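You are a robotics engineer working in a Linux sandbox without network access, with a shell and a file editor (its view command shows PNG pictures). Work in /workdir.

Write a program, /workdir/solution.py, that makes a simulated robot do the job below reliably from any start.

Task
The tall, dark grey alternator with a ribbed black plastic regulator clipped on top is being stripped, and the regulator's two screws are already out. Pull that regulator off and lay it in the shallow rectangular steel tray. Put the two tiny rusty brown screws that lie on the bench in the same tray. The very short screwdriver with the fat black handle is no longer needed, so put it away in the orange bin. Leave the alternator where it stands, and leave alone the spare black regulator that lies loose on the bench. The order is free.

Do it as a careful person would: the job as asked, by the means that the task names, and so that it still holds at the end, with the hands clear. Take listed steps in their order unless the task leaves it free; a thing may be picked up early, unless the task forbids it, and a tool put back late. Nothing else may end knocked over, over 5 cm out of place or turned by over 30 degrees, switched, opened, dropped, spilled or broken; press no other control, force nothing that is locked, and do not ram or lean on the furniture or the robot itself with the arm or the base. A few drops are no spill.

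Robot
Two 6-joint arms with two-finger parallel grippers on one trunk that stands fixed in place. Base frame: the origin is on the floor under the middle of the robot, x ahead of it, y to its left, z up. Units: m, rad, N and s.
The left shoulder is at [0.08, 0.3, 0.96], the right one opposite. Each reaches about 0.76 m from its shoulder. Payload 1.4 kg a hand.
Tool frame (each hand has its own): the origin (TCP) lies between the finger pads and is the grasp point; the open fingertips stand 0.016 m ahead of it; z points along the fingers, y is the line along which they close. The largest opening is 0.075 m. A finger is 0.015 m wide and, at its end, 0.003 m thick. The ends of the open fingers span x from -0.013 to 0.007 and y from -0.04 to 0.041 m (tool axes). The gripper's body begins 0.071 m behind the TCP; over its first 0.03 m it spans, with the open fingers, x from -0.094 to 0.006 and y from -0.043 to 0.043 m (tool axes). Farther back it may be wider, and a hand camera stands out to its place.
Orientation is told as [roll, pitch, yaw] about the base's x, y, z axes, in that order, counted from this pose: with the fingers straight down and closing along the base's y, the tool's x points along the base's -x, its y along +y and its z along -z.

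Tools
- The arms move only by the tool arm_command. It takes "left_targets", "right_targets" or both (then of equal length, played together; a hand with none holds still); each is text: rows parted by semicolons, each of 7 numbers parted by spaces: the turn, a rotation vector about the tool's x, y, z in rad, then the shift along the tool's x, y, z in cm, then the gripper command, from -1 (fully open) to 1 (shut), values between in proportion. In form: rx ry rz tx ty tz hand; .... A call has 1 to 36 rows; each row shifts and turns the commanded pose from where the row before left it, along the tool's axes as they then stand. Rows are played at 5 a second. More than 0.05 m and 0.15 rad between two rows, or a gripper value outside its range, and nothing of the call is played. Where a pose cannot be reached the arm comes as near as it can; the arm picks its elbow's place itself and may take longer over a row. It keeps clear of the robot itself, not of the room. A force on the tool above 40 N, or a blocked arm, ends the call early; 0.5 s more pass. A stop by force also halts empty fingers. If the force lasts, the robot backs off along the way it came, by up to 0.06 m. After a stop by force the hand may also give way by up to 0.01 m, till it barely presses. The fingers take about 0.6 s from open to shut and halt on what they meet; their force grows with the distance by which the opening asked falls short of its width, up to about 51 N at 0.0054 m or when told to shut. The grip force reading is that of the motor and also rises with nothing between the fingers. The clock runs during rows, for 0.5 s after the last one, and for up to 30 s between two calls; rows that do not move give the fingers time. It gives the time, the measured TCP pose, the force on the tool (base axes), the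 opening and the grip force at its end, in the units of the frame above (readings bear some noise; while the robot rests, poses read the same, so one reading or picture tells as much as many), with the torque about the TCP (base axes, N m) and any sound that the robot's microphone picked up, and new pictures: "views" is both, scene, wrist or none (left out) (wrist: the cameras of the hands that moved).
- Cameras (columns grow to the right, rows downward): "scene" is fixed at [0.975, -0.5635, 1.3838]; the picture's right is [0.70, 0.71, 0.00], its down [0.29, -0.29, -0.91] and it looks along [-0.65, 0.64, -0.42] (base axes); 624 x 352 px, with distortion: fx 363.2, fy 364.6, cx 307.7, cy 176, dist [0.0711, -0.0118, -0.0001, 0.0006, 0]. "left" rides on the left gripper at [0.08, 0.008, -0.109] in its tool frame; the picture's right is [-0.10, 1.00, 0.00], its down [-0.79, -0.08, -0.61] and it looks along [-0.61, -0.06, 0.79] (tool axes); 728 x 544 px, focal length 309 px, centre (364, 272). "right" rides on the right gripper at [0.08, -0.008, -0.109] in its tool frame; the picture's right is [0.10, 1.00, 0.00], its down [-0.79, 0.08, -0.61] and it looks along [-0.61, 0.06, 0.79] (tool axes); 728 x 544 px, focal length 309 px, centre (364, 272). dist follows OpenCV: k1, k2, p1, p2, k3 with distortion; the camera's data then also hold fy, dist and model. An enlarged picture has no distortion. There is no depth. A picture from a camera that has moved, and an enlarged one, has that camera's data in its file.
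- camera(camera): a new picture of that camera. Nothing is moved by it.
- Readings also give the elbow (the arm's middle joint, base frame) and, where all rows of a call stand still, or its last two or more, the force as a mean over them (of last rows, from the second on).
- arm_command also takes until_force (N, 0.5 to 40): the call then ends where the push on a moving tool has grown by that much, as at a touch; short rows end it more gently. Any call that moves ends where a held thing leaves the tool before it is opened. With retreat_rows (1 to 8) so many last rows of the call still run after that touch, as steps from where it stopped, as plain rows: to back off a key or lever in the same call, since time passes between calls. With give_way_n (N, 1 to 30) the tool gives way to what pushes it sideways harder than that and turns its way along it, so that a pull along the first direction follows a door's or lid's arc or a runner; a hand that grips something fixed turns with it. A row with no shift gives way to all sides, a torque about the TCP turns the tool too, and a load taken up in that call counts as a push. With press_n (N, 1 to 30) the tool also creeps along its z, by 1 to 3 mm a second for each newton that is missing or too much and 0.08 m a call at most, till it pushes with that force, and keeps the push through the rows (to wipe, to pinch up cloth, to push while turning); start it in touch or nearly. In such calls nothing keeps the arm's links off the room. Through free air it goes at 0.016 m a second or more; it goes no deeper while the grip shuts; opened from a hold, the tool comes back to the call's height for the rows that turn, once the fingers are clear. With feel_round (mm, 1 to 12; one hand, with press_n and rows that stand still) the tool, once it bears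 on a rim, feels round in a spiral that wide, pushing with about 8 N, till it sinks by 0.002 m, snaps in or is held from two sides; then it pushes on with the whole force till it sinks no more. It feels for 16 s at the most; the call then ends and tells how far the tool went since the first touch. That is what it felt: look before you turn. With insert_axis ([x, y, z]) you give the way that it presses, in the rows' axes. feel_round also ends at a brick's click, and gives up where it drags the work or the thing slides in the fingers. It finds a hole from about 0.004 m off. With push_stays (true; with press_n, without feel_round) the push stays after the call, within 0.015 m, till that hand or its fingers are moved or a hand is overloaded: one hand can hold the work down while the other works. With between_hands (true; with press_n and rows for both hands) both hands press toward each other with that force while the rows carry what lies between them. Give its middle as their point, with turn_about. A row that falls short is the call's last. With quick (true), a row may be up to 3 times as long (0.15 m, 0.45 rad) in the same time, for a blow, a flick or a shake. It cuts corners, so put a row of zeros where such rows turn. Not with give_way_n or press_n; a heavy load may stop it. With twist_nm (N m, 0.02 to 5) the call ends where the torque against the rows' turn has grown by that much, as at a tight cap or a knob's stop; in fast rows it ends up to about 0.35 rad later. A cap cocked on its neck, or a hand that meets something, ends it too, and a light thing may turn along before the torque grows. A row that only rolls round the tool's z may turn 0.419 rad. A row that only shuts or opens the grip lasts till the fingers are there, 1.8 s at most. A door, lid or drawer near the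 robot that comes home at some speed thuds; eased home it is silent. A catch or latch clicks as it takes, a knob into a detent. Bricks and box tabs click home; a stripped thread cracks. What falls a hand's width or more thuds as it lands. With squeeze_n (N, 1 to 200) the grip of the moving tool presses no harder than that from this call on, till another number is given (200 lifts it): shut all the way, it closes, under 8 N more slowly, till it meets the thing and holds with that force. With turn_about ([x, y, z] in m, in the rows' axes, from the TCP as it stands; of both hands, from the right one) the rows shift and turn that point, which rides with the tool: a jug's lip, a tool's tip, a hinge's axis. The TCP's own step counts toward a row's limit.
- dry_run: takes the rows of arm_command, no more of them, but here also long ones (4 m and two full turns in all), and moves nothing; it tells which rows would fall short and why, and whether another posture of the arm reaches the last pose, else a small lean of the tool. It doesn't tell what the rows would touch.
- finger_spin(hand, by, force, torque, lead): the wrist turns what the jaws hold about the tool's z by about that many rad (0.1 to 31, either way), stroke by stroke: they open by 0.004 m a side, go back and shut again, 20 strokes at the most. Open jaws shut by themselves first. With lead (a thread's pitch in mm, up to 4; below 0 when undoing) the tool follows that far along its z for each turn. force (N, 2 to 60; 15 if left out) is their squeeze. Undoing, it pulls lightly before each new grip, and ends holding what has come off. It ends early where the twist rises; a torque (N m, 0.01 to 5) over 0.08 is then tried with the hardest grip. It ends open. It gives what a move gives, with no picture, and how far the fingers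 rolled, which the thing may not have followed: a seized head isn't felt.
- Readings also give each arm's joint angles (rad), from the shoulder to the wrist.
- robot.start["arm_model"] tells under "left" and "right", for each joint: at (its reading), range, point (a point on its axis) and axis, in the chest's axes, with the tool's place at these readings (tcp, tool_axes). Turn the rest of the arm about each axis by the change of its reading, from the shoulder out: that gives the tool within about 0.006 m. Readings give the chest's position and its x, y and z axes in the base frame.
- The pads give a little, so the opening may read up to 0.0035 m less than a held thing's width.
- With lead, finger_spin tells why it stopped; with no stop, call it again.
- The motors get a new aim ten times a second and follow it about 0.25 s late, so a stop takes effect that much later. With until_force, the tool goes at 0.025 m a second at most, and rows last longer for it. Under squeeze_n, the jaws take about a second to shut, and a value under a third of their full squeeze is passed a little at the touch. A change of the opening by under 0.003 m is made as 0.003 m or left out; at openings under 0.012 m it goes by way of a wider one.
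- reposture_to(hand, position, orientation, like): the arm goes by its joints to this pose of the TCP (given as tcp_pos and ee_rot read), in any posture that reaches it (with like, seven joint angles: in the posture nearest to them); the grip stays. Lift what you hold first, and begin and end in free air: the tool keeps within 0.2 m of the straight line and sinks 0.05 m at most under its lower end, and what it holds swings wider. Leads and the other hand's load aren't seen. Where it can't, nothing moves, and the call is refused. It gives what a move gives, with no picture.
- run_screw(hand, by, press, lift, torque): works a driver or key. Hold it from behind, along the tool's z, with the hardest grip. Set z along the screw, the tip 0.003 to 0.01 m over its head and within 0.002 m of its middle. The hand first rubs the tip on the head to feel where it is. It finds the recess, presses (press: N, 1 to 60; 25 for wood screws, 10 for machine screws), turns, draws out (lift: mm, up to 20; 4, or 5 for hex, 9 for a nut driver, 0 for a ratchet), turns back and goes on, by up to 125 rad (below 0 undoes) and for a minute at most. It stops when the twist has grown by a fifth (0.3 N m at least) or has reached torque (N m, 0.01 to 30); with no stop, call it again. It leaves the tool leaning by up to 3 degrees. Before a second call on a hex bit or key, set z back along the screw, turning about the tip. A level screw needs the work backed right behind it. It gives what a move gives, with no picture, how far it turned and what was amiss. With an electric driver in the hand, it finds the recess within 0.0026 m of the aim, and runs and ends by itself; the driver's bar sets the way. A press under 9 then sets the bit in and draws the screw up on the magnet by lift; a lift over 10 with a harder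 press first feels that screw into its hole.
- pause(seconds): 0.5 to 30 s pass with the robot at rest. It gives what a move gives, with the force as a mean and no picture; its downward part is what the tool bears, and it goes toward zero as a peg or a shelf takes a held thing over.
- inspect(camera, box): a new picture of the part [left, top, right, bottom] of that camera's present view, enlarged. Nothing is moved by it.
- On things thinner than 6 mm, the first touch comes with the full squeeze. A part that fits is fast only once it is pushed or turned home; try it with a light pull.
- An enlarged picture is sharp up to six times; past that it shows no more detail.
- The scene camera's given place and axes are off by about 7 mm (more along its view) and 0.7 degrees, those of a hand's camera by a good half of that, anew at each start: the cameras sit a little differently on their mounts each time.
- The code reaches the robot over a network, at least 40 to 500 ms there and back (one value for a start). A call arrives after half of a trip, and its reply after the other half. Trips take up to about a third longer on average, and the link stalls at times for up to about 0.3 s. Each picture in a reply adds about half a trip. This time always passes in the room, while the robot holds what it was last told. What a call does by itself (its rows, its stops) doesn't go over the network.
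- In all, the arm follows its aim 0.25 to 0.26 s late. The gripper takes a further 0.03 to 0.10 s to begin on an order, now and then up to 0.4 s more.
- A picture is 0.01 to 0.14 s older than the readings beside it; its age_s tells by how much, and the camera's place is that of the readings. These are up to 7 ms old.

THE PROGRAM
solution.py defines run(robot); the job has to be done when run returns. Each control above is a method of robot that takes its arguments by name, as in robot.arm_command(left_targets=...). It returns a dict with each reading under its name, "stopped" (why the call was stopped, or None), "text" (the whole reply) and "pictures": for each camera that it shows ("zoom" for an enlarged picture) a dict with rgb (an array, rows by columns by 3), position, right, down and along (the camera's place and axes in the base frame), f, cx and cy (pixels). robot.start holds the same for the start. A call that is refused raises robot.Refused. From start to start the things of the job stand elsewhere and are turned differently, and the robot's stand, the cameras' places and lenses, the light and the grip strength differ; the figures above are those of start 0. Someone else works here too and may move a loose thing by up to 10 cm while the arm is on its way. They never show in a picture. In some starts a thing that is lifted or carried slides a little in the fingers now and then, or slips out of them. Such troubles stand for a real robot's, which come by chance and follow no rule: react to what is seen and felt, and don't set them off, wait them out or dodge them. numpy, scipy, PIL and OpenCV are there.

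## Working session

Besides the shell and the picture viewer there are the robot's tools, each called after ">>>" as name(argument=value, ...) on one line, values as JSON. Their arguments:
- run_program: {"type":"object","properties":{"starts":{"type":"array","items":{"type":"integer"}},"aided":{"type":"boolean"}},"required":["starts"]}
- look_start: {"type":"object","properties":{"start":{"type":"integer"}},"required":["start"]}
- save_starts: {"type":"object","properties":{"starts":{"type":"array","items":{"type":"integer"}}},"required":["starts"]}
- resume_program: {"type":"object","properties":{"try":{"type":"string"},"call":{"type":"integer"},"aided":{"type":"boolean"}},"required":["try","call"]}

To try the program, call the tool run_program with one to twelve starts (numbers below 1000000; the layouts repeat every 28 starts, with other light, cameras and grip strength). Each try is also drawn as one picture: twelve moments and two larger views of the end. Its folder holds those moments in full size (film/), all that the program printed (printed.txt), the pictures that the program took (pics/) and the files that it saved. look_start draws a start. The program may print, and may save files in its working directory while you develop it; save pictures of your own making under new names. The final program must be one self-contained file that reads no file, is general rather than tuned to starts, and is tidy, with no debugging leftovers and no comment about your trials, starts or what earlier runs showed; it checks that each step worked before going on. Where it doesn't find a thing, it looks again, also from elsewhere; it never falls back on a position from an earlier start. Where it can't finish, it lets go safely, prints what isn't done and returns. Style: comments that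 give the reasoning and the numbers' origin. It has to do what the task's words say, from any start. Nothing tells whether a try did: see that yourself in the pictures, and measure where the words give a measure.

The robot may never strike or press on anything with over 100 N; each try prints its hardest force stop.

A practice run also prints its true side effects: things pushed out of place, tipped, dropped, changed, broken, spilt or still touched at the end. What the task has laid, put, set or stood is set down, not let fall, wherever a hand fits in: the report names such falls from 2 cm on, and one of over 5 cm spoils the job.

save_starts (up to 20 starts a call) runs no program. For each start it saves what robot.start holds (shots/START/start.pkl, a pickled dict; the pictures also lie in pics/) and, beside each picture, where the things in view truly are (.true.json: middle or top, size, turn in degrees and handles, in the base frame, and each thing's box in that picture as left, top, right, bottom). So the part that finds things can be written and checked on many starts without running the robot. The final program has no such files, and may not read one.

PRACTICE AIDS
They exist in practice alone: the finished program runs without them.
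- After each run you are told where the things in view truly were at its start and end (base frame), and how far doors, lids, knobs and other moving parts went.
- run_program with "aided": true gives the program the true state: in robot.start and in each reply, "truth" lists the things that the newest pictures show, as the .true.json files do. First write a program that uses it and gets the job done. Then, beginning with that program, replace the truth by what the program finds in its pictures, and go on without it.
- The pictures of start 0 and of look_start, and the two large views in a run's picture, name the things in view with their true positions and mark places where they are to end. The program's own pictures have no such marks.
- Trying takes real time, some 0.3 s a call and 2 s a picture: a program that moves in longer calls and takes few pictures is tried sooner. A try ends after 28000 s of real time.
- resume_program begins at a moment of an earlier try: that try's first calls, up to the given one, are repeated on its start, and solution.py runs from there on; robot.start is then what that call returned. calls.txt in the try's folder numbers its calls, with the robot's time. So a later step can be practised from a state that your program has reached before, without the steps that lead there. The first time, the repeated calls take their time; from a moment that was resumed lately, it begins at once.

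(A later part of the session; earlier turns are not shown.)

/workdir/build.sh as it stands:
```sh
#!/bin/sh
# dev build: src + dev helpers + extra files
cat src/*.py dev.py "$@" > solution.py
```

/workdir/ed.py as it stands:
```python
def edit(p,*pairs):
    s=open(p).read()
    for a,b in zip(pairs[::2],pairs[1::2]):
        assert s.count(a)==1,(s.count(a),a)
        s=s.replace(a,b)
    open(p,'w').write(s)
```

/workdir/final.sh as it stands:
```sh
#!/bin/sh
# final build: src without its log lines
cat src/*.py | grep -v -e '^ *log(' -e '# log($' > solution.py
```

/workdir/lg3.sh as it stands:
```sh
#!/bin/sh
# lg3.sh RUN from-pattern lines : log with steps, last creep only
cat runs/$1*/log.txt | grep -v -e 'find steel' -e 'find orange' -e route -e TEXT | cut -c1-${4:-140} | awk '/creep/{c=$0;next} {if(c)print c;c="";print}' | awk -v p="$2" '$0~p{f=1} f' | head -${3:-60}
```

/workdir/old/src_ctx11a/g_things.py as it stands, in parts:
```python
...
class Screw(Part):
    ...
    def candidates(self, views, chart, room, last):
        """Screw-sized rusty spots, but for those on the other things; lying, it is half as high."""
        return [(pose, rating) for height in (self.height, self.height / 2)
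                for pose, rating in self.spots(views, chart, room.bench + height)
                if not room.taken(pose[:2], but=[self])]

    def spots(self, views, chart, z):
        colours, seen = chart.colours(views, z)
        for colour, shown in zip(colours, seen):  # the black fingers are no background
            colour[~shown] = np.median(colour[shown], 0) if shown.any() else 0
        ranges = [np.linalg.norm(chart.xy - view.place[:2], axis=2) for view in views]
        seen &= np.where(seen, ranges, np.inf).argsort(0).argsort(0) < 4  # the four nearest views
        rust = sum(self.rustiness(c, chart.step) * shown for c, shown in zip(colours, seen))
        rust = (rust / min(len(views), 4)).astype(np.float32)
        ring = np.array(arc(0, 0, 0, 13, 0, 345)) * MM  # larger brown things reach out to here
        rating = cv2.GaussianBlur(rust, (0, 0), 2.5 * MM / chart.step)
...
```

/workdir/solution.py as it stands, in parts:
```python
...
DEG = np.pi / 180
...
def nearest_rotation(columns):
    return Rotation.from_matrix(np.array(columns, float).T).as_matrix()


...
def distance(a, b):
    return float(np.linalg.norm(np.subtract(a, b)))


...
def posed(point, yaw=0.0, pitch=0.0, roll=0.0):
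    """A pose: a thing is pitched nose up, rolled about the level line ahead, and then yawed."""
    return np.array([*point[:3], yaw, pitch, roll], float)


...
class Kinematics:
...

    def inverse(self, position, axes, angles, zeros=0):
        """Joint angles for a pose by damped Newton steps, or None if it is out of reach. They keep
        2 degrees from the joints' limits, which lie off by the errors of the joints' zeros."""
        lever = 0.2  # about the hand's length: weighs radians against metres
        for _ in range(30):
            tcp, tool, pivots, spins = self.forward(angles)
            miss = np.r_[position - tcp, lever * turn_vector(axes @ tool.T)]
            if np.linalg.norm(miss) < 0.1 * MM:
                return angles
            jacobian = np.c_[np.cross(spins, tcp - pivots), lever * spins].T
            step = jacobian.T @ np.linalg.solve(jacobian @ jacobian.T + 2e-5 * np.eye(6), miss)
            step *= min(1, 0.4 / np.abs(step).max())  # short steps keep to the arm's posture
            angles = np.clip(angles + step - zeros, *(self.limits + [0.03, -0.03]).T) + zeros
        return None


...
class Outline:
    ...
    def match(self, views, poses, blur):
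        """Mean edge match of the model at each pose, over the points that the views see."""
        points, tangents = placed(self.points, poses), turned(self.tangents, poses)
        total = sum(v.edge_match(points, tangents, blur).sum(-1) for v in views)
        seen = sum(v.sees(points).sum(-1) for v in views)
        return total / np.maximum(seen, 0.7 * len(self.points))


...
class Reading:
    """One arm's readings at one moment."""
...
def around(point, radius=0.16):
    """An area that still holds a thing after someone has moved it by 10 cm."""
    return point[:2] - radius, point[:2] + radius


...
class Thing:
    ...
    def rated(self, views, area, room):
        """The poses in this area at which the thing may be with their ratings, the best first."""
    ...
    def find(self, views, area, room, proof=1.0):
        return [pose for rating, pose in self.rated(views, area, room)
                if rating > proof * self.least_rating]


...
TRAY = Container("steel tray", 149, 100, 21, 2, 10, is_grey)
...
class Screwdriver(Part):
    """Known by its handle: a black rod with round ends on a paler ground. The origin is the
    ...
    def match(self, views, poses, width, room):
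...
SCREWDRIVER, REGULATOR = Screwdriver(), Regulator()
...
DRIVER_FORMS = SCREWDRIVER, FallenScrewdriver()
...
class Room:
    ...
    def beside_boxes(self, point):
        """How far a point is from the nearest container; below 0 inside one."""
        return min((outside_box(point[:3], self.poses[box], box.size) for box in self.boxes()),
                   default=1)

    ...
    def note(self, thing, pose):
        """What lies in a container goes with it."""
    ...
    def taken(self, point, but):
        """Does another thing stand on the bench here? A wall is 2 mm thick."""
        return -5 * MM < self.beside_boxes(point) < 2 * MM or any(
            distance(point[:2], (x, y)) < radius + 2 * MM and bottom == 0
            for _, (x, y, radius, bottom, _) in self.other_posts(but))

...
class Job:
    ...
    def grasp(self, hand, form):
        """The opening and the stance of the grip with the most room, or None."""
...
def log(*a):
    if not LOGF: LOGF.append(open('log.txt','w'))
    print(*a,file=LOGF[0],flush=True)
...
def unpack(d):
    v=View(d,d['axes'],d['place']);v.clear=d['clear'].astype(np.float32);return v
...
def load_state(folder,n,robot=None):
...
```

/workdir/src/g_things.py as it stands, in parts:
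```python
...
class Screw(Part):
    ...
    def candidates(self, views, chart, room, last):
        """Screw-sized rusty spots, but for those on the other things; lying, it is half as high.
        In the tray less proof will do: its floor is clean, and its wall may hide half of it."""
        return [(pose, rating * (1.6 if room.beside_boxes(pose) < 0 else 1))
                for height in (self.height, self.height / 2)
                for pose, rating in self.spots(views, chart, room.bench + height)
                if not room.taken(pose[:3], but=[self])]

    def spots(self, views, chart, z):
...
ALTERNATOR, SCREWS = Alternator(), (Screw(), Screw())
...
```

```bash
cd /workdir; grep -n TROUBLE runs/079_start171/log.txt; ./lg3.sh 079_start171 'picked screwdriver left' 200 170 | grep -v -e ' step ' -e 'room [2-9][0-9]\.' -e 'room 1[0-9][0-9]\.' | head -70
```

```text
229:TROUBLE the screw was not found
627:TROUBLE the screw was not found
766:TROUBLE the screw was not found
954:TROUBLE the screw was not found
1049:TROUBLE the screw was not found
STATE 212 picked screwdriver left
  stance left (array([521.7,   7. , 885.4, -10. ,  38. ,   0. ]), 'room 12.3')
   look64 left
   creep [-1.2  0.8 -4.2] [-8.3  5.9 -9. ] [ 4.9 -3.   1.5]
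== screwdriver
STATE 237 advance screwdriver
   look65 right
   look66 right
   look67 right
  find screwdriver 3 0.81 [516   6 890] [-13   0   0] | 0.80 [516   6 890] [-13   0   0] | 0.09 [ 519 -100  890] [101   0   0]
  find fallen screwdriver 3 0.54 [517   8 888] [-6 -7  0] | 0.03 [582  15 935] [ 18 -18   0] | -0.18 [589  25 915] [ 0 56  0]
  stance right (array([523.5,   4.3, 882.2, -12.8,  42. ,   0. ]), 'room 12.1')
  stance right (array([523.5,   4.3, 882.2, -12.8,  42. ,   0. ]), 'room 12.1')
   look68 right
  find screwdriver 1 0.43 [513   6 890] [-191    0    0] | 0.43 [514   5 890] [-190    0    0] | 0.13 [515 -32 890] [-160    0    0]
   sideways 0.0
   creep [-0.6 -0.2 -0.9] [-1.9 -0.3 -5.4] [0.2 1.4 0.4]
  grip 26.4 [-2.1 -1.7  0.9]
   lift [-0.7 -1.  -2.4] 26.2 [-5.7 -5.1 -3. ]
STATE 254 picked screwdriver right
  stance right (array([ 577.1, -201.7,  887.1,   -0.2,   32.1,    0. ]), 'room 3.1')
   look69 right
   creep [-0.6  0.3 -0.4] [1.2 0.2 0.3] [3.2 0.6 0.3]
== screwdriver
STATE 269 advance screwdriver
   look70 right
   look71 right
   look72 right
  find screwdriver 3 0.89 [ 565 -202  890] [-179    0    0] | 0.89 [ 565 -202  890] [-179    0    0] | 0.89 [ 565 -202  890] [-179    0    0]
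  find fallen screwdriver 3 0.90 [ 565 -202  890] [-179    1    0] | 0.89 [ 565 -202  890] [-179    2    0] | 0.88 [ 564 -203  890] [-178   -3    0]
== screw
STATE 276 advance screw
   look73 right
   look74 right
   look75 right
  find screw 3 0.35 [607  57 878] [0 0 0] | 0.32 [602  53 882] [0 0 0] | 0.32 [686 -26 882] [0 0 0]
   look76 right
   look77 right
   look78 right
  find screw 3 0.54 [599  28 878] [0 0 0] | 0.48 [596  26 882] [0 0 0] | 0.35 [684 -27 882] [0 0 0]
   look79 right
   look80 right
   look81 right
  find screw 6 0.33 [686 -27 882] [0 0 0] | 0.30 [693 -25 878] [0 0 0] | 0.28 [610  50 882] [0 0 0]
   look82 right
   look83 right
   look84 right
  find screw 3 0.56 [ 555 -336  882] [0 0 0] | 0.52 [ 557 -338  878] [0 0 0] | 0.35 [ 581 -341  882] [0 0 0]
   look85 right
   look86 right
   look87 right
  find screw 6 0.44 [ 541 -496  882] [0 0 0] | 0.34 [ 589 -398  882] [0 0 0] | 0.33 [ 560 -424  882] [0 0 0]
   look88 right
   look89 right
   look90 right
  find screw 3 0.37 [623  46 878] [0 0 0] | 0.25 [614  41 882] [0 0 0] | 0.23 [595  30 878] [0 0 0]
  find screw 14 0.32 [600  28 878] [0 0 0] | 0.31 [ 582 -339  882] [0 0 0] | 0.31 [595  27 882] [0 0 0]
   look91 right
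   look92 right
   look93 right
  find screw 3 0.31 [610 150 882] [0 0 0] | 0.29 [614 159 878] [0 0 0] | 0.28 [609  55 882] [0 0 0]
   look94 right
   look95 right
   look96 right
  find screw 3 0.46 [ 733 -305  878] [0 0 0] | 0.44 [ 563 -400  882] [0 0 0] | 0.42 [ 584 -410  882] [0 0 0]
   look97 right
   look98 right
   look99 right
  find screw 6 0.39 [ 587 -398  882] [0 0 0] | 0.33 [ 592 -398  878] [0 0 0] | 0.33 [ 813 -190  878] [0 0 0]
   look100 left
```

```bash
cd /workdir && cat > t86.py <<'E'
import sys,json,solution as S
from solution import *
np.set_printoptions(precision=1)
job=load_state('runs/079_start171',254);room=job.room;hand=job.hands[1];hand.load=None
room.note(SCREWDRIVER,posed((.516,.006,.890),-13*DEG))
def pic(f):
    j=json.load(open(f+'.json'));j['rgb']=cv2.imread(f+'.png')[...,::-1];j['position']=np.array(j['position']);return j
import glob
# mount from the start picture
j=pic('runs/078_start171/pics/000_right')
st=open('runs/078_start171/pics/000_right.json').read()
ca=nearest_rotation([(0.10,1.00,0.00),(-0.79,0.08,-0.61),(-0.61,0.06,0.79)]);cp=np.array([.08,-.008,-.109])
def view(n,opening):
    j=pic('runs/078_start171/pics/%03d_right'%n)
    ax=nearest_rotation([j['right'],j['down'],j['along']])@ca.T
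    r=Reading.__new__(Reading);r.axes=ax;r.position=j['position']-ax@cp;r.opening=opening;r.slack=np.zeros(6)
    r.angles=hand.chain.inverse(r.position,ax,hand.reading.angles);return hand.view(j,r)
ns=[int(f.split('/')[-1][:3]) for f in sorted(glob.glob('runs/078_start171/pics/*_right.png'))];print([n for n in ns if n>170])
S.log=lambda *a:print(*a)
full=Screwdriver.grips
for trio in ((185,187,189),[n for n in ns if n>170][-3:]):
    vs=[view(n,.042) for n in trio]
    for p in TRAY.find(vs,around(room.poses[TRAY],.2),room,1.6)[:1]: room.note(TRAY,p)
    for f in DRIVER_FORMS[::-1]: r=f.rated(vs,around(room.poses[SCREWDRIVER]),room)
    keep=room.poses[SCREWDRIVER];room.note(SCREWDRIVER,r[0][1]);job.grasp(hand,SCREWDRIVER);room.note(SCREWDRIVER,keep)
E
timeout 200 python t86.py 2>&1 | cut -c1-170 & python - <<'E'
import glob,re,numpy as np
out=[]
for f in sorted(glob.glob('runs/0[5-7]*/log.txt')):
    ax=None
    for l in open(f):
        m=re.match(r'\s+find regulator on the alternator \d+ \S+ \[(.*?)\] \[(.*?)\]',l)
        if m and ax is None:
            p=np.array(m[1].split(),float);a=np.radians(float(m[2].split()[0]));ax=p[:2]+44.5*np.array([np.cos(a),np.sin(a)])
        if ax is not None and re.match(r'\s+find screw [36] ',l):
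            for r,p in re.findall(r'(\S+) \[([-\d ]+)\] \[',l):
                p=np.array(p.split(),float)[:2]-ax
                if np.hypot(*p)<72 and float(r)>.36: out.append((f[5:-8],float(r),int(p[0]),int(p[1]),l.split()[2]))
print(len(out));print(' '.join('%s:%.2f(%d,%d)%s'%(o[0][:3]+o[0][9:],*o[1:]) for o in out[:150]))
E
wait
```

```text
61
056113:0.40(-21,-36)3 056115:0.45(-24,28)3 056115:0.40(25,-32)3 056115:0.37(-22,-45)3 056115:0.42(-23,-37)3 056118:0.37(-26,-39)3 056118:0.48(-13,-37)3 057122:0.40(-19,-40)3 057123:0.41(4,54)3 065127:0.40(-29,-39)3 065127:0.44(-13,-35)3 065130:0.39(-20,-33)3 065130:0.40(-11,-35)3 065130:0.38(31,-15)3 065131:0.37(-10,-40)3 065131:0.40(-14,-46)3 065131:0.53(-18,-43)3 065131:0.52(-16,-37)3 065131:0.53(-20,-43)6 065131:0.50(-16,-37)6 065131:0.42(-29,19)3 065131:0.40(-17,-39)3 065131:0.38(-18,-44)3 065131:0.43(-23,-40)6 065131:0.37(-27,-38)3 065131:0.37(-27,-33)3 065131:0.43(-16,-39)6 065131:0.39(3,-44)3 065139:0.41(-16,-35)3 069141:0.37(-4,-40)3 069141:0.42(-6,-39)3 069141:0.38(0,-44)3 069145:0.48(-25,-43)3 069145:0.46(-18,-38)3 069145:0.46(-23,-43)3 069145:0.45(-25,-40)3 074154:0.37(24,-38)3 074155:0.38(-19,-41)3 074155:0.38(-30,-39)3 075158:0.46(-21,-39)3 075158:0.37(31,-14)3 075158:0.44(-25,-30)3 075165:0.46(-22,-39)3 075165:0.48(-11,-35)3 075165:0.44(-12,-33)3 079171:0.40(-32,-61)3 079171:0.49(-28,-63)3 079171:0.38(-33,-62)6 079171:0.39(-12,-36)3 079171:0.49(-31,-60)3 079171:0.60(-29,-64)3 079171:0.38(-10,-38)3 079171:0.41(-31,-62)6 079171:0.45(-29,-63)3 079171:0.54(-31,-61)3 079171:0.37(-7,-43)3 079171:0.53(-29,-62)3 079171:0.41(-13,-43)3 079171:0.41(-7,-41)3 079171:0.40(-10,-44)3 079171:0.46(-30,-61)3
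[175, 177, 179, 182, 185, 187, 189, 191, 193, 196, 198, 200, 202, 214, 215, 216, 217, 218, 219, 220, 224, 226, 228, 230, 232, 234, 237, 239, 241, 243, 245, 247, 251, 253,
  find steel tray 3 0.34 [607 -77 895] [-1  0  0] | 0.34 [607 -77 895] [-1  0  0] | 0.14 [ 750 -112  895] [-8  0  0]
  find fallen screwdriver 3 0.15 [564  -2 938] [100  10   0] | 0.12 [554 -13 878] [  8 -15   0] | -0.04 [567  -7 951] [78 26  0]
  find screwdriver 3 0.18 [549 -21 890] [-1  0  0] | 0.12 [531 -19 890] [-13   0   0] | 0.08 [ 519 -102  890] [99  0  0]
  stance right None
  stance right (array([527.9, -21.8, 886.3, -10.7,  36. ,   0. ]), 'room 3.9')
  stance right None
  find steel tray 3 0.41 [607 -81 895] [-2  0  0] | 0.41 [607 -81 895] [-2  0  0] | 0.19 [567 -81 895] [-1  0  0]
  find fallen screwdriver 3 0.25 [593  39 893] [ 25 -24   0] | -0.13 [ 587 -137  881] [  0 -10   0]
  find screwdriver 3 0.35 [603 -87 890] [-4  0  0] | 0.29 [550 -26 890] [-12   0   0] | 0.21 [535 -23 890] [-14   0   0]
  stance right (array([609.4, -88. , 881.5,  -4. ,  36. ,   0. ]), 'room 11.7')
```

```bash
cd /workdir && python - <<'E'
import glob,re,numpy as np
out=[]
for f in sorted(glob.glob('runs/0[4-7]*/log.txt')):
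    ax=None
    for l in open(f):
        m=re.match(r'\s+find regulator on the alternator \d+ \S+ \[(.*?)\] \[(.*?)\]',l)
        if m and ax is None:
            p=np.array(m[1].split(),float);a=np.radians(float(m[2].split()[0]));ax=p[:2]+44.5*np.array([np.cos(a),np.sin(a)])
        if ax is not None and re.match(r'\s+find screw \d+ ',l) and '079' not in f:
            for r,p in re.findall(r'(\S+) \[([-\d ]+)\] \[',l):
                p=np.array(p.split(),float)[:2]-ax
                if 57<np.hypot(*p)<80 and float(r)>.36: out.append((f[5:-8],float(r),int(p[0]),int(p[1]),l.split()[2]))
print(len(out));print(' '.join('%s:%.2f(%d,%d)%s'%(o[0][:3]+o[0][9:],*o[1:]) for o in out[:100]))
E
python - <<'E'
from ed import edit
edit('/workdir/src/g_things.py',
"""        \"\"\"Screw-sized rusty spots, but for those on the other things; lying, it is half as high.
        In the tray less proof will do: its floor is clean, and its wall may hide half of it.\"\"\"
        return [(pose, rating * (1.6 if room.beside_boxes(pose) < 0 else 1))
                for height in (self.height, self.height / 2)
                for pose, rating in self.spots(views, chart, room.bench + height)
                if not room.taken(pose[:3], but=[self])]
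""","""        \"\"\"Screw-sized rusty spots, but for those on the other things; lying, it is half as high.\"\"\"
        return [(pose, rating * self.allowance(pose, room))
                for height in (self.height, self.height / 2)
                for pose, rating in self.spots(views, chart, room.bench + height)
                if not room.taken(pose[:3], but=[self])]

    @staticmethod
    def allowance(pose, room):
        \"\"\"Less proof will do in the tray, whose floor is clean and whose wall may hide half of it,
        and in the shade under the edge of the alternator's drum, 67 mm from its axis.\"\"\"
        shaded = any(abs(distance(pose[:2], drum[:2]) - drum[2]) < 0.01
                     for drum in room.posts.get(ALTERNATOR, ())[:1])
        return 1.6 if room.beside_boxes(pose) < 0 else 1.3 if shaded else 1
""")
E
./build.sh; cat > t87.py <<'E'
import pickle,solution as S
from solution import *
S.log=lambda *a:print(*a)
job=load_state('runs/079_start171',276);room=job.room
sc=max(SCREWS,key=lambda s:room.beside_boxes(room.poses[s]));print([room.poses[s][:2]*1e3 for s in SCREWS])
for n in (76,):
    vs=[unpack(pickle.load(open('runs/079_start171/look%02d.pkl'%i,'rb'))) for i in range(n,n+3)]
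    r=sc.rated(vs,around(np.array([.58,.02])),room)
room.note(sc,r[0][1]);print(job.grasp(job.hands[1],sc))
E
python t87.py | cut -c1-170; ./final.sh; grep -n '.\{101,\}' solution.py; python -c "import solution"
```

```text
8
044105:0.85(-56,-54)3 044105:0.77(-56,-55)6 044105:0.96(-46,-56)3 044105:0.75(-43,-54)3 044105:1.06(-43,-56)3 044105:0.64(-45,-59)3 069142:1.13(-40,-67)3 069142:1.08(-45,-64)3
[array([559.6, -92.7]), array([562. , -59.1])]
  find screw 3 0.73 [600  28 878] [0 0 0] | 0.63 [596  26 882] [0 0 0] | 0.36 [674 -27 878] [0 0 0]
  stance right None
  stance right None
None
```

```bash
cd /workdir && cp -r src old/src_ctx13c && cp solution.py old/final_13c.py && md5sum solution.py && grep -c 'log(' solution.py
```

```text
aa6c55099ee85e3b9e4ef52fd06b830c  solution.py
4
```

>>> run_program(starts=[172,173,174,175,176,177])

```text
start 172: the program ran to its end; ended at 562 s after 262 calls; force stops 0; side effects: none; picture: runs/080_start172/film.png
truly, at the start (base frame, m): worn regulator middle [0.498, -0.014, 1.022], turned -78.0 degrees; regulator screw middle [0.403, -0.118, 0.886], turned -170.0 degrees; steel parts tray middle [0.51, -0.175, 0.891], turned 0.0 degrees; stubby screwdriver middle [0.545, 0.187, 0.896], turned -90.0 degrees; orange parts bin middle [0.49, -0.3, 0.915], turned 0.0 degrees; red tool tin middle [0.471, 0.363, 0.892], turned -19.0 degrees; red test lead middle [0.401, 0.135, 0.831]; red tin lid middle [0.491, 0.419, 0.892], turned to 180.0 degrees (shut 0.0, open 180.0); black test lead middle [0.401, 0.104, 0.806]; red test probe middle [0.434, 0.101, 0.885], turned -22.0 degrees; cross-peen hammer middle [0.46, -0.585, 0.894], turned -102.0 degrees; multimeter dial middle [0.553, 0.262,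 0.915], turned to 0.0 degrees (shut -100.0, open 100.0); digital multimeter middle [0.562, 0.263, 0.901], turned -86.0 degrees; small bench drawer middle [0.544, -0.275, 0.753], slid to 0.0 (shut 0.0, open 0.32); black test probe middle [0.469, 0.039, 0.885], turned -26.0 degrees; short brown hose middle [0.591, 0.437, 0.886]
truly, at the end (base frame, m): worn regulator middle [0.524, -0.174, 0.898], turned -91.0 degrees; steel parts tray top [0.51, -0.175, 0.883], turned 0.0 degrees; regulator screw middle [0.462, -0.189, 0.89], turned 161.0 degrees; steel parts tray middle [0.51, -0.175, 0.891], turned 0.0 degrees; regulator screw middle [0.469, -0.152, 0.888], turned -47.0 degrees; stubby screwdriver middle [0.482, -0.299, 0.899], turned -90.0 degrees; orange parts bin middle [0.49, -0.3, 0.915], turned 0.0 degrees; red tool tin middle [0.471, 0.363, 0.892], turned -19.0 degrees; red tin lid middle [0.491, 0.419, 0.892], turned to 180.0 degrees (shut 0.0, open 180.0); multimeter dial middle [0.553, 0.262, 0.915], turned to 0.0 degrees (shut -100.0, open 100.0); cross-peen hammer middle [0.46, -0.585, 0.894], turned -102.0 degrees; digital multimeter middle [0.562, 0.263, 0.901], turned -86.0 degrees; red test probe middle [0.434, 0.101, 0.885], turned -22.0 degrees; wrench socket middle [0.637, 0.213, 1.07], turned to 0.0 degrees (shut 0.0, open 360.0); red test lead middle [0.401, 0.135, 0.831]; red spray button middle [0.627, 0.434, 1.079], slid to -0.0 (shut 0.0, open 0.002)
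truly, parts that move: red tin lid turns from 0 (shut) to 180 (open) degrees: 180 at the start, 180 to 180 on the way, 180 at the end; multimeter dial turns from -100 (shut) to 100 (open) degrees: 0 at the start, 0 to 0 on the way, 0 at the end; small bench drawer slides from 0 (shut) to 320 (open) mm: 0 at the start, 0 to 0 on the way, 0 at the end; wrench socket turns from 0 (shut) to 360 (open) degrees: 0 at the start, 0 to 0 on the way, 0 at the end; yellow hold button slides from 0 (shut) to 2 (open) mm: -0 at the start, -0 to -0 on the way, -0 at the end; wrench direction switch slides from -3 (shut) to 3 (open) mm: -3 at the start, -3 to -3 on the way, -3 at the end; wrench trigger slides from 0 (shut) to 7 (open) mm: -0 at the start, -0 to -0 on the way, -0 at the end; red spray button slides from 0 (shut) to 2 (open) mm: -0 at the start, -0 to -0 on the way, -0 at the end

start 173: the program ran to its end; ended at 498 s after 271 calls; force stops 0; side effects: none; picture: runs/080_start173/film.png
truly, at the start (base frame, m): worn regulator middle [0.548, 0.036, 1.022], turned -78.0 degrees; steel parts tray top [0.56, -0.125, 0.883], turned 0.0 degrees; regulator screw middle [0.457, -0.072, 0.886], turned 109.0 degrees; steel parts tray middle [0.56, -0.125, 0.891], turned 0.0 degrees; regulator screw middle [0.466, -0.154, 0.886], turned 127.0 degrees; stubby screwdriver middle [0.595, 0.237, 0.896], turned -90.0 degrees; orange parts bin middle [0.54, -0.25, 0.915], turned 0.0 degrees; red test lead middle [0.451, 0.185, 0.831]; red tool tin middle [0.521, 0.413, 0.892], turned -19.0 degrees; cross bit middle [0.513, 0.424, 0.89], turned -105.0 degrees; black test lead middle [0.451, 0.154, 0.806]; red test probe middle [0.484, 0.151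, 0.885], turned -22.0 degrees; multimeter dial middle [0.603, 0.312, 0.915], turned to 0.0 degrees (shut -100.0, open 100.0); digital multimeter middle [0.612, 0.313, 0.901], turned -86.0 degrees; red tin lid middle [0.541, 0.469, 0.892], turned to 180.0 degrees (shut 0.0, open 180.0); black test probe middle [0.519, 0.089, 0.885], turned -26.0 degrees
truly, at the end (base frame, m): worn regulator middle [0.574, -0.125, 0.898], turned -89.0 degrees; steel parts tray top [0.56, -0.125, 0.883], turned 0.0 degrees; regulator screw middle [0.51, -0.14, 0.89], turned 100.0 degrees; steel parts tray middle [0.56, -0.125, 0.891], turned 0.0 degrees; regulator screw middle [0.504, -0.102, 0.888], turned 108.0 degrees; stubby screwdriver middle [0.534, -0.248, 0.897], turned -179.0 degrees; orange parts bin middle [0.54, -0.25, 0.915], turned 0.0 degrees; cross-peen hammer middle [0.51, -0.535, 0.894], turned -102.0 degrees; red test probe middle [0.484, 0.151, 0.885], turned -22.0 degrees; cross bit middle [0.513, 0.424, 0.89], turned -105.0 degrees; red tool tin middle [0.521, 0.413, 0.892], turned -19.0 degrees; red test lead middle [0.451, 0.185, 0.831]; multimeter dial middle [0.603, 0.312, 0.915], turned to 0.0 degrees (shut -100.0, open 100.0); red tin lid middle [0.541, 0.469, 0.892], turned to 180.0 degrees (shut 0.0, open 180.0); digital multimeter middle [0.612, 0.313, 0.901], turned -86.0 degrees; black test lead middle [0.451, 0.154, 0.806]
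truly, parts that move: multimeter dial turns from -100 (shut) to 100 (open) degrees: 0 at the start, 0 to 0 on the way, 0 at the end; red tin lid turns from 0 (shut) to 180 (open) degrees: 180 at the start, 180 to 180 on the way, 180 at the end; wrench socket turns from 0 (shut) to 360 (open) degrees: 0 at the start, 0 to 0 on the way, 0 at the end; wrench trigger slides from 0 (shut) to 7 (open) mm: -0 at the start, -0 to -0 on the way, -0 at the end; small bench drawer slides from 0 (shut) to 320 (open) mm: 0 at the start, 0 to 0 on the way, 0 at the end; wrench direction switch slides from -3 (shut) to 3 (open) mm: -3 at the start, -3 to -3 on the way, -3 at the end; yellow hold button slides from 0 (shut) to 2 (open) mm: -0 at the start, -0 to -0 on the way, -0 at the end; battery release button slides from 0 (shut) to 2 (open) mm: -0 at the start, -0 to -0 on the way, -0 at the end

start 174: the program ran to its end; ended at 457 s after 288 calls; force stops 0; side effects: none; picture: runs/080_start174/film.png
truly, at the start (base frame, m): worn regulator middle [0.598, 0.036, 1.022], turned -78.0 degrees; steel parts tray top [0.61, -0.125, 0.883], turned 0.0 degrees; regulator screw middle [0.506, -0.082, 0.886], turned -106.0 degrees; steel parts tray middle [0.61, -0.125, 0.891], turned 0.0 degrees; regulator screw middle [0.513, -0.113, 0.886], turned -113.0 degrees; stubby screwdriver middle [0.645, 0.237, 0.896], turned -90.0 degrees; orange parts bin middle [0.59, -0.25, 0.915], turned 0.0 degrees; red test lead middle [0.501, 0.185, 0.831]; black test lead middle [0.501, 0.154, 0.806]; red test probe middle [0.534, 0.151, 0.885], turned -22.0 degrees; red tool tin middle [0.571, 0.413, 0.892], turned -19.0 degrees; cross-peen hammer middle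 [0.56, -0.535, 0.894], turned -102.0 degrees; multimeter dial middle [0.653, 0.312, 0.915], turned to 0.0 degrees (shut -100.0, open 100.0); red tin lid middle [0.591, 0.469, 0.892], turned to 180.0 degrees (shut 0.0, open 180.0); digital multimeter middle [0.662, 0.313, 0.901], turned -86.0 degrees; black test probe middle [0.569, 0.089, 0.885], turned -26.0 degrees
truly, at the end (base frame, m): worn regulator middle [0.627, -0.125, 0.898], turned -90.0 degrees; steel parts tray top [0.61, -0.125, 0.883], turned 0.0 degrees; regulator screw middle [0.567, -0.139, 0.89], turned -109.0 degrees; steel parts tray middle [0.61, -0.125, 0.891], turned 0.0 degrees; regulator screw middle [0.561, -0.106, 0.89], turned -113.0 degrees; stubby screwdriver middle [0.588, -0.249, 0.899], turned -91.0 degrees; orange parts bin middle [0.59, -0.25, 0.915], turned 0.0 degrees; red test probe middle [0.534, 0.151, 0.885], turned -22.0 degrees; red test lead middle [0.501, 0.185, 0.831]; red tool tin middle [0.571, 0.413, 0.892], turned -19.0 degrees; cross-peen hammer middle [0.56, -0.535, 0.894], turned -102.0 degrees; black test lead middle [0.501, 0.154, 0.806]; multimeter dial middle [0.653, 0.312, 0.915], turned to 0.0 degrees (shut -100.0, open 100.0); red tin lid middle [0.591, 0.469, 0.892], turned to 180.0 degrees (shut 0.0, open 180.0); black test probe middle [0.569, 0.089, 0.885], turned -26.0 degrees; digital multimeter middle [0.662, 0.313, 0.901], turned -86.0 degrees
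truly, parts that move: multimeter dial turns from -100 (shut) to 100 (open) degrees: 0 at the start, 0 to 0 on the way, 0 at the end; red tin lid turns from 0 (shut) to 180 (open) degrees: 180 at the start, 180 to 180 on the way, 180 at the end; small bench drawer slides from 0 (shut) to 320 (open) mm: 0 at the start, 0 to 0 on the way, 0 at the end; wrench trigger slides from 0 (shut) to 7 (open) mm: -0 at the start, -0 to -0 on the way, -0 at the end; wrench direction switch slides from -3 (shut) to 3 (open) mm: -3 at the start, -3 to -3 on the way, -3 at the end; wrench socket turns from 0 (shut) to 360 (open) degrees: 0 at the start, 0 to 0 on the way, 0 at the end; yellow hold button slides from 0 (shut) to 2 (open) mm: -0 at the start, -0 to -0 on the way, -0 at the end; battery release button slides from 0 (shut) to 2 (open) mm: -0 at the start, -0 to -0 on the way, -0 at the end

start 175: the program ran to its end; ended at 429 s after 263 calls; force stops 0; side effects: none; picture: runs/080_start175/film.png
truly, at the start (base frame, m): worn regulator middle [0.598, 0.086, 1.022], turned -78.0 degrees; steel parts tray top [0.61, -0.075, 0.883], turned 0.0 degrees; regulator screw middle [0.502, -0.087, 0.886], turned 152.0 degrees; steel parts tray middle [0.61, -0.075, 0.891], turned 0.0 degrees; regulator screw middle [0.502, -0.119, 0.886], turned -132.0 degrees; stubby screwdriver middle [0.645, 0.287, 0.896], turned -90.0 degrees; orange parts bin middle [0.59, -0.2, 0.915], turned 0.0 degrees; red test lead middle [0.501, 0.235, 0.831]; black test lead middle [0.501, 0.204, 0.806]; cross-peen hammer middle [0.56, -0.485, 0.894], turned -102.0 degrees; cross bit middle [0.563, 0.46, 0.89], turned -103.0 degrees; black test probe middle [0.569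, 0.139, 0.885], turned -26.0 degrees; red tool tin middle [0.571, 0.463, 0.892], turned -19.0 degrees; cross bit middle [0.563, 0.474, 0.89], turned -105.0 degrees; flat bit middle [0.602, 0.446, 0.89], turned -113.0 degrees; flat bit middle [0.601, 0.457, 0.89], turned -117.0 degrees
truly, at the end (base frame, m): worn regulator middle [0.623, -0.074, 0.898], turned -90.0 degrees; steel parts tray top [0.61, -0.075, 0.883], turned 0.0 degrees; regulator screw middle [0.558, -0.057, 0.89], turned 125.0 degrees; steel parts tray middle [0.61, -0.075, 0.891], turned 0.0 degrees; regulator screw middle [0.56, -0.088, 0.888], turned -115.0 degrees; stubby screwdriver middle [0.595, -0.199, 0.899], turned -91.0 degrees; orange parts bin middle [0.59, -0.2, 0.915], turned 0.0 degrees; red test probe middle [0.534, 0.201, 0.885], turned -22.0 degrees; cross-peen hammer middle [0.56, -0.485, 0.894], turned -102.0 degrees; red test lead middle [0.501, 0.235, 0.831]; black test lead middle [0.501, 0.204, 0.806]; red tool tin middle [0.571, 0.463, 0.892], turned -19.0 degrees; cross bit middle [0.563, 0.474, 0.89], turned -105.0 degrees; black test probe middle [0.569, 0.139, 0.885], turned -26.0 degrees; multimeter dial middle [0.653, 0.362, 0.915], turned to 0.0 degrees (shut -100.0, open 100.0); digital multimeter middle [0.662, 0.363, 0.901], turned -86.0 degrees
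truly, parts that move: small bench drawer slides from 0 (shut) to 320 (open) mm: 0 at the start, 0 to 0 on the way, 0 at the end; multimeter dial turns from -100 (shut) to 100 (open) degrees: 0 at the start, 0 to 0 on the way, 0 at the end; wrench socket turns from 0 (shut) to 360 (open) degrees: 0 at the start, 0 to 0 on the way, 0 at the end; wrench direction switch slides from -3 (shut) to 3 (open) mm: -3 at the start, -3 to -3 on the way, -3 at the end; yellow hold button slides from 0 (shut) to 2 (open) mm: -0 at the start, -0 to -0 on the way, -0 at the end; battery release button slides from 0 (shut) to 2 (open) mm: -0 at the start, -0 to -0 on the way, -0 at the end; wrench trigger slides from 0 (shut) to 7 (open) mm: -0 at the start, -0 to -0 on the way, -0 at the end

start 176: the program ran to its end; ended at 504 s after 259 calls; force stops 0; side effects: none; picture: runs/080_start176/film.png
truly, at the start (base frame, m): worn regulator middle [0.548, 0.036, 1.022], turned -78.0 degrees; steel parts tray middle [0.56, -0.125, 0.891], turned 0.0 degrees; regulator screw middle [0.47, -0.05, 0.886], turned -90.0 degrees; stubby screwdriver middle [0.595, 0.237, 0.896], turned -90.0 degrees; orange parts bin middle [0.54, -0.25, 0.915], turned 0.0 degrees; red test lead middle [0.451, 0.185, 0.831]; red tool tin middle [0.521, 0.413, 0.892], turned -19.0 degrees; cross bit middle [0.513, 0.424, 0.89], turned -105.0 degrees; black test lead middle [0.451, 0.154, 0.806]; red test probe middle [0.484, 0.151, 0.885], turned -22.0 degrees; multimeter dial middle [0.603, 0.312, 0.915], turned to 0.0 degrees (shut -100.0, open 100.0); digital multimeter middle [0.612, 0.313, 0.901], turned -86.0 degrees; red tin lid middle [0.541, 0.469, 0.892], turned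 to 180.0 degrees (shut 0.0, open 180.0); black test probe middle [0.519, 0.089, 0.885], turned -26.0 degrees; cross-peen hammer middle [0.51, -0.535, 0.894], turned -102.0 degrees; spare regulator middle [0.637, 0.166, 0.894], turned -138.0 degrees
truly, at the end (base frame, m): worn regulator middle [0.573, -0.125, 0.898], turned -90.0 degrees; steel parts tray top [0.56, -0.125, 0.883], turned 0.0 degrees; regulator screw middle [0.525, -0.104, 0.888], turned 13.0 degrees; steel parts tray middle [0.56, -0.125, 0.891], turned 0.0 degrees; regulator screw middle [0.512, -0.141, 0.89], turned -111.0 degrees; stubby screwdriver middle [0.54, -0.248, 0.899], turned -89.0 degrees; orange parts bin middle [0.54, -0.25, 0.915], turned 0.0 degrees; red tool tin middle [0.521, 0.413, 0.892], turned -19.0 degrees; red test probe middle [0.484, 0.151, 0.885], turned -22.0 degrees; cross-peen hammer middle [0.51, -0.535, 0.894], turned -102.0 degrees; red test lead middle [0.451, 0.185, 0.831]; multimeter dial middle [0.603, 0.312, 0.915], turned to 0.0 degrees (shut -100.0, open 100.0); red tin lid middle [0.541, 0.469, 0.892], turned to 180.0 degrees (shut 0.0, open 180.0); digital multimeter middle [0.612, 0.313, 0.901], turned -86.0 degrees; black test lead middle [0.451, 0.154, 0.806]; black test probe middle [0.519, 0.089, 0.885], turned -26.0 degrees
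truly, parts that move: multimeter dial turns from -100 (shut) to 100 (open) degrees: 0 at the start, 0 to 0 on the way, 0 at the end; red tin lid turns from 0 (shut) to 180 (open) degrees: 180 at the start, 180 to 180 on the way, 180 at the end; small bench drawer slides from 0 (shut) to 320 (open) mm: 0 at the start, 0 to 0 on the way, 0 at the end; wrench socket turns from 0 (shut) to 360 (open) degrees: 0 at the start, 0 to 0 on the way, 0 at the end; yellow hold button slides from 0 (shut) to 2 (open) mm: -0 at the start, -0 to -0 on the way, -0 at the end; wrench trigger slides from 0 (shut) to 7 (open) mm: -0 at the start, -0 to -0 on the way, -0 at the end; wrench direction switch slides from -3 (shut) to 3 (open) mm: -3 at the start, -3 to -3 on the way, -3 at the end; battery release button slides from 0 (shut) to 2 (open) mm: -0 at the start, -0 to -0 on the way, -0 at the end

start 177: the program ran to its end; ended at 480 s after 287 calls; force stops 0; side effects: none; picture: runs/080_start177/film.png
truly, at the start (base frame, m): worn regulator middle [0.498, 0.036, 1.022], turned -78.0 degrees; steel parts tray top [0.51, -0.125, 0.883], turned 0.0 degrees; steel parts tray middle [0.51, -0.125, 0.891], turned 0.0 degrees; stubby screwdriver middle [0.545, 0.237, 0.896], turned -90.0 degrees; orange parts bin middle [0.49, -0.25, 0.915], turned 0.0 degrees; red test lead middle [0.401, 0.185, 0.831]; black test lead middle [0.401, 0.154, 0.806]; red tool tin middle [0.471, 0.413, 0.892], turned -19.0 degrees; red test probe middle [0.434, 0.151, 0.885], turned -22.0 degrees; cross bit middle [0.463, 0.424, 0.89], turned -105.0 degrees; cross-peen hammer middle [0.46, -0.535, 0.894], turned -102.0 degrees; multimeter dial middle [0.553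, 0.312, 0.915], turned to 0.0 degrees (shut -100.0, open 100.0); red tin lid middle [0.491, 0.469, 0.892], turned to 180.0 degrees (shut 0.0, open 180.0); digital multimeter middle [0.562, 0.313, 0.901], turned -86.0 degrees; black test probe middle [0.469, 0.089, 0.885], turned -26.0 degrees; small bench drawer middle [0.544, -0.225, 0.753], slid to 0.0 (shut 0.0, open 0.32)
truly, at the end (base frame, m): worn regulator middle [0.527, -0.127, 0.898], turned -90.0 degrees; steel parts tray top [0.509, -0.125, 0.883], turned 0.0 degrees; regulator screw middle [0.466, -0.105, 0.89], turned -10.0 degrees; steel parts tray middle [0.509, -0.125, 0.891], turned 0.0 degrees; regulator screw middle [0.468, -0.141, 0.89], turned 148.0 degrees; stubby screwdriver middle [0.485, -0.25, 0.899], turned -90.0 degrees; orange parts bin middle [0.49, -0.25, 0.915], turned 0.0 degrees; red tool tin middle [0.471, 0.413, 0.892], turned -19.0 degrees; cross bit middle [0.463, 0.424, 0.89], turned -105.0 degrees; cross-peen hammer middle [0.46, -0.535, 0.894], turned -102.0 degrees; red test probe middle [0.434, 0.151, 0.885], turned -22.0 degrees; multimeter dial middle [0.553, 0.312, 0.915], turned to 0.0 degrees (shut -100.0, open 100.0); red test lead middle [0.401, 0.185, 0.831]; digital multimeter middle [0.562, 0.313, 0.901], turned -86.0 degrees; red tin lid middle [0.491, 0.469, 0.892], turned to 180.0 degrees (shut 0.0, open 180.0); wrench socket middle [0.637, 0.263, 1.07], turned to 0.0 degrees (shut 0.0, open 360.0)
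truly, parts that move: multimeter dial turns from -100 (shut) to 100 (open) degrees: 0 at the start, 0 to 0 on the way, 0 at the end; red tin lid turns from 0 (shut) to 180 (open) degrees: 180 at the start, 180 to 180 on the way, 180 at the end; small bench drawer slides from 0 (shut) to 320 (open) mm: 0 at the start, 0 to 0 on the way, 0 at the end; wrench socket turns from 0 (shut) to 360 (open) degrees: 0 at the start, 0 to 0 on the way, 0 at the end; yellow hold button slides from 0 (shut) to 2 (open) mm: -0 at the start, -0 to -0 on the way, -0 at the end; wrench trigger slides from 0 (shut) to 7 (open) mm: -0 at the start, -0 to -0 on the way, -0 at the end; battery release button slides from 0 (shut) to 2 (open) mm: -0 at the start, -0 to -0 on the way, -0 at the end; wrench direction switch slides from -3 (shut) to 3 (open) mm: -3 at the start, -3 to -3 on the way, -3 at the end
```

```bash
cd /workdir; md5sum solution.py old/final_13c.py; wc solution.py; ls runs | tail -8
```

```text
aa6c55099ee85e3b9e4ef52fd06b830c  solution.py
aa6c55099ee85e3b9e4ef52fd06b830c  old/final_13c.py
  1996  13197 103485 solution.py
078_start171
079_start171
080_start172
080_start173
080_start174
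080_start175
080_start176
080_start177
```

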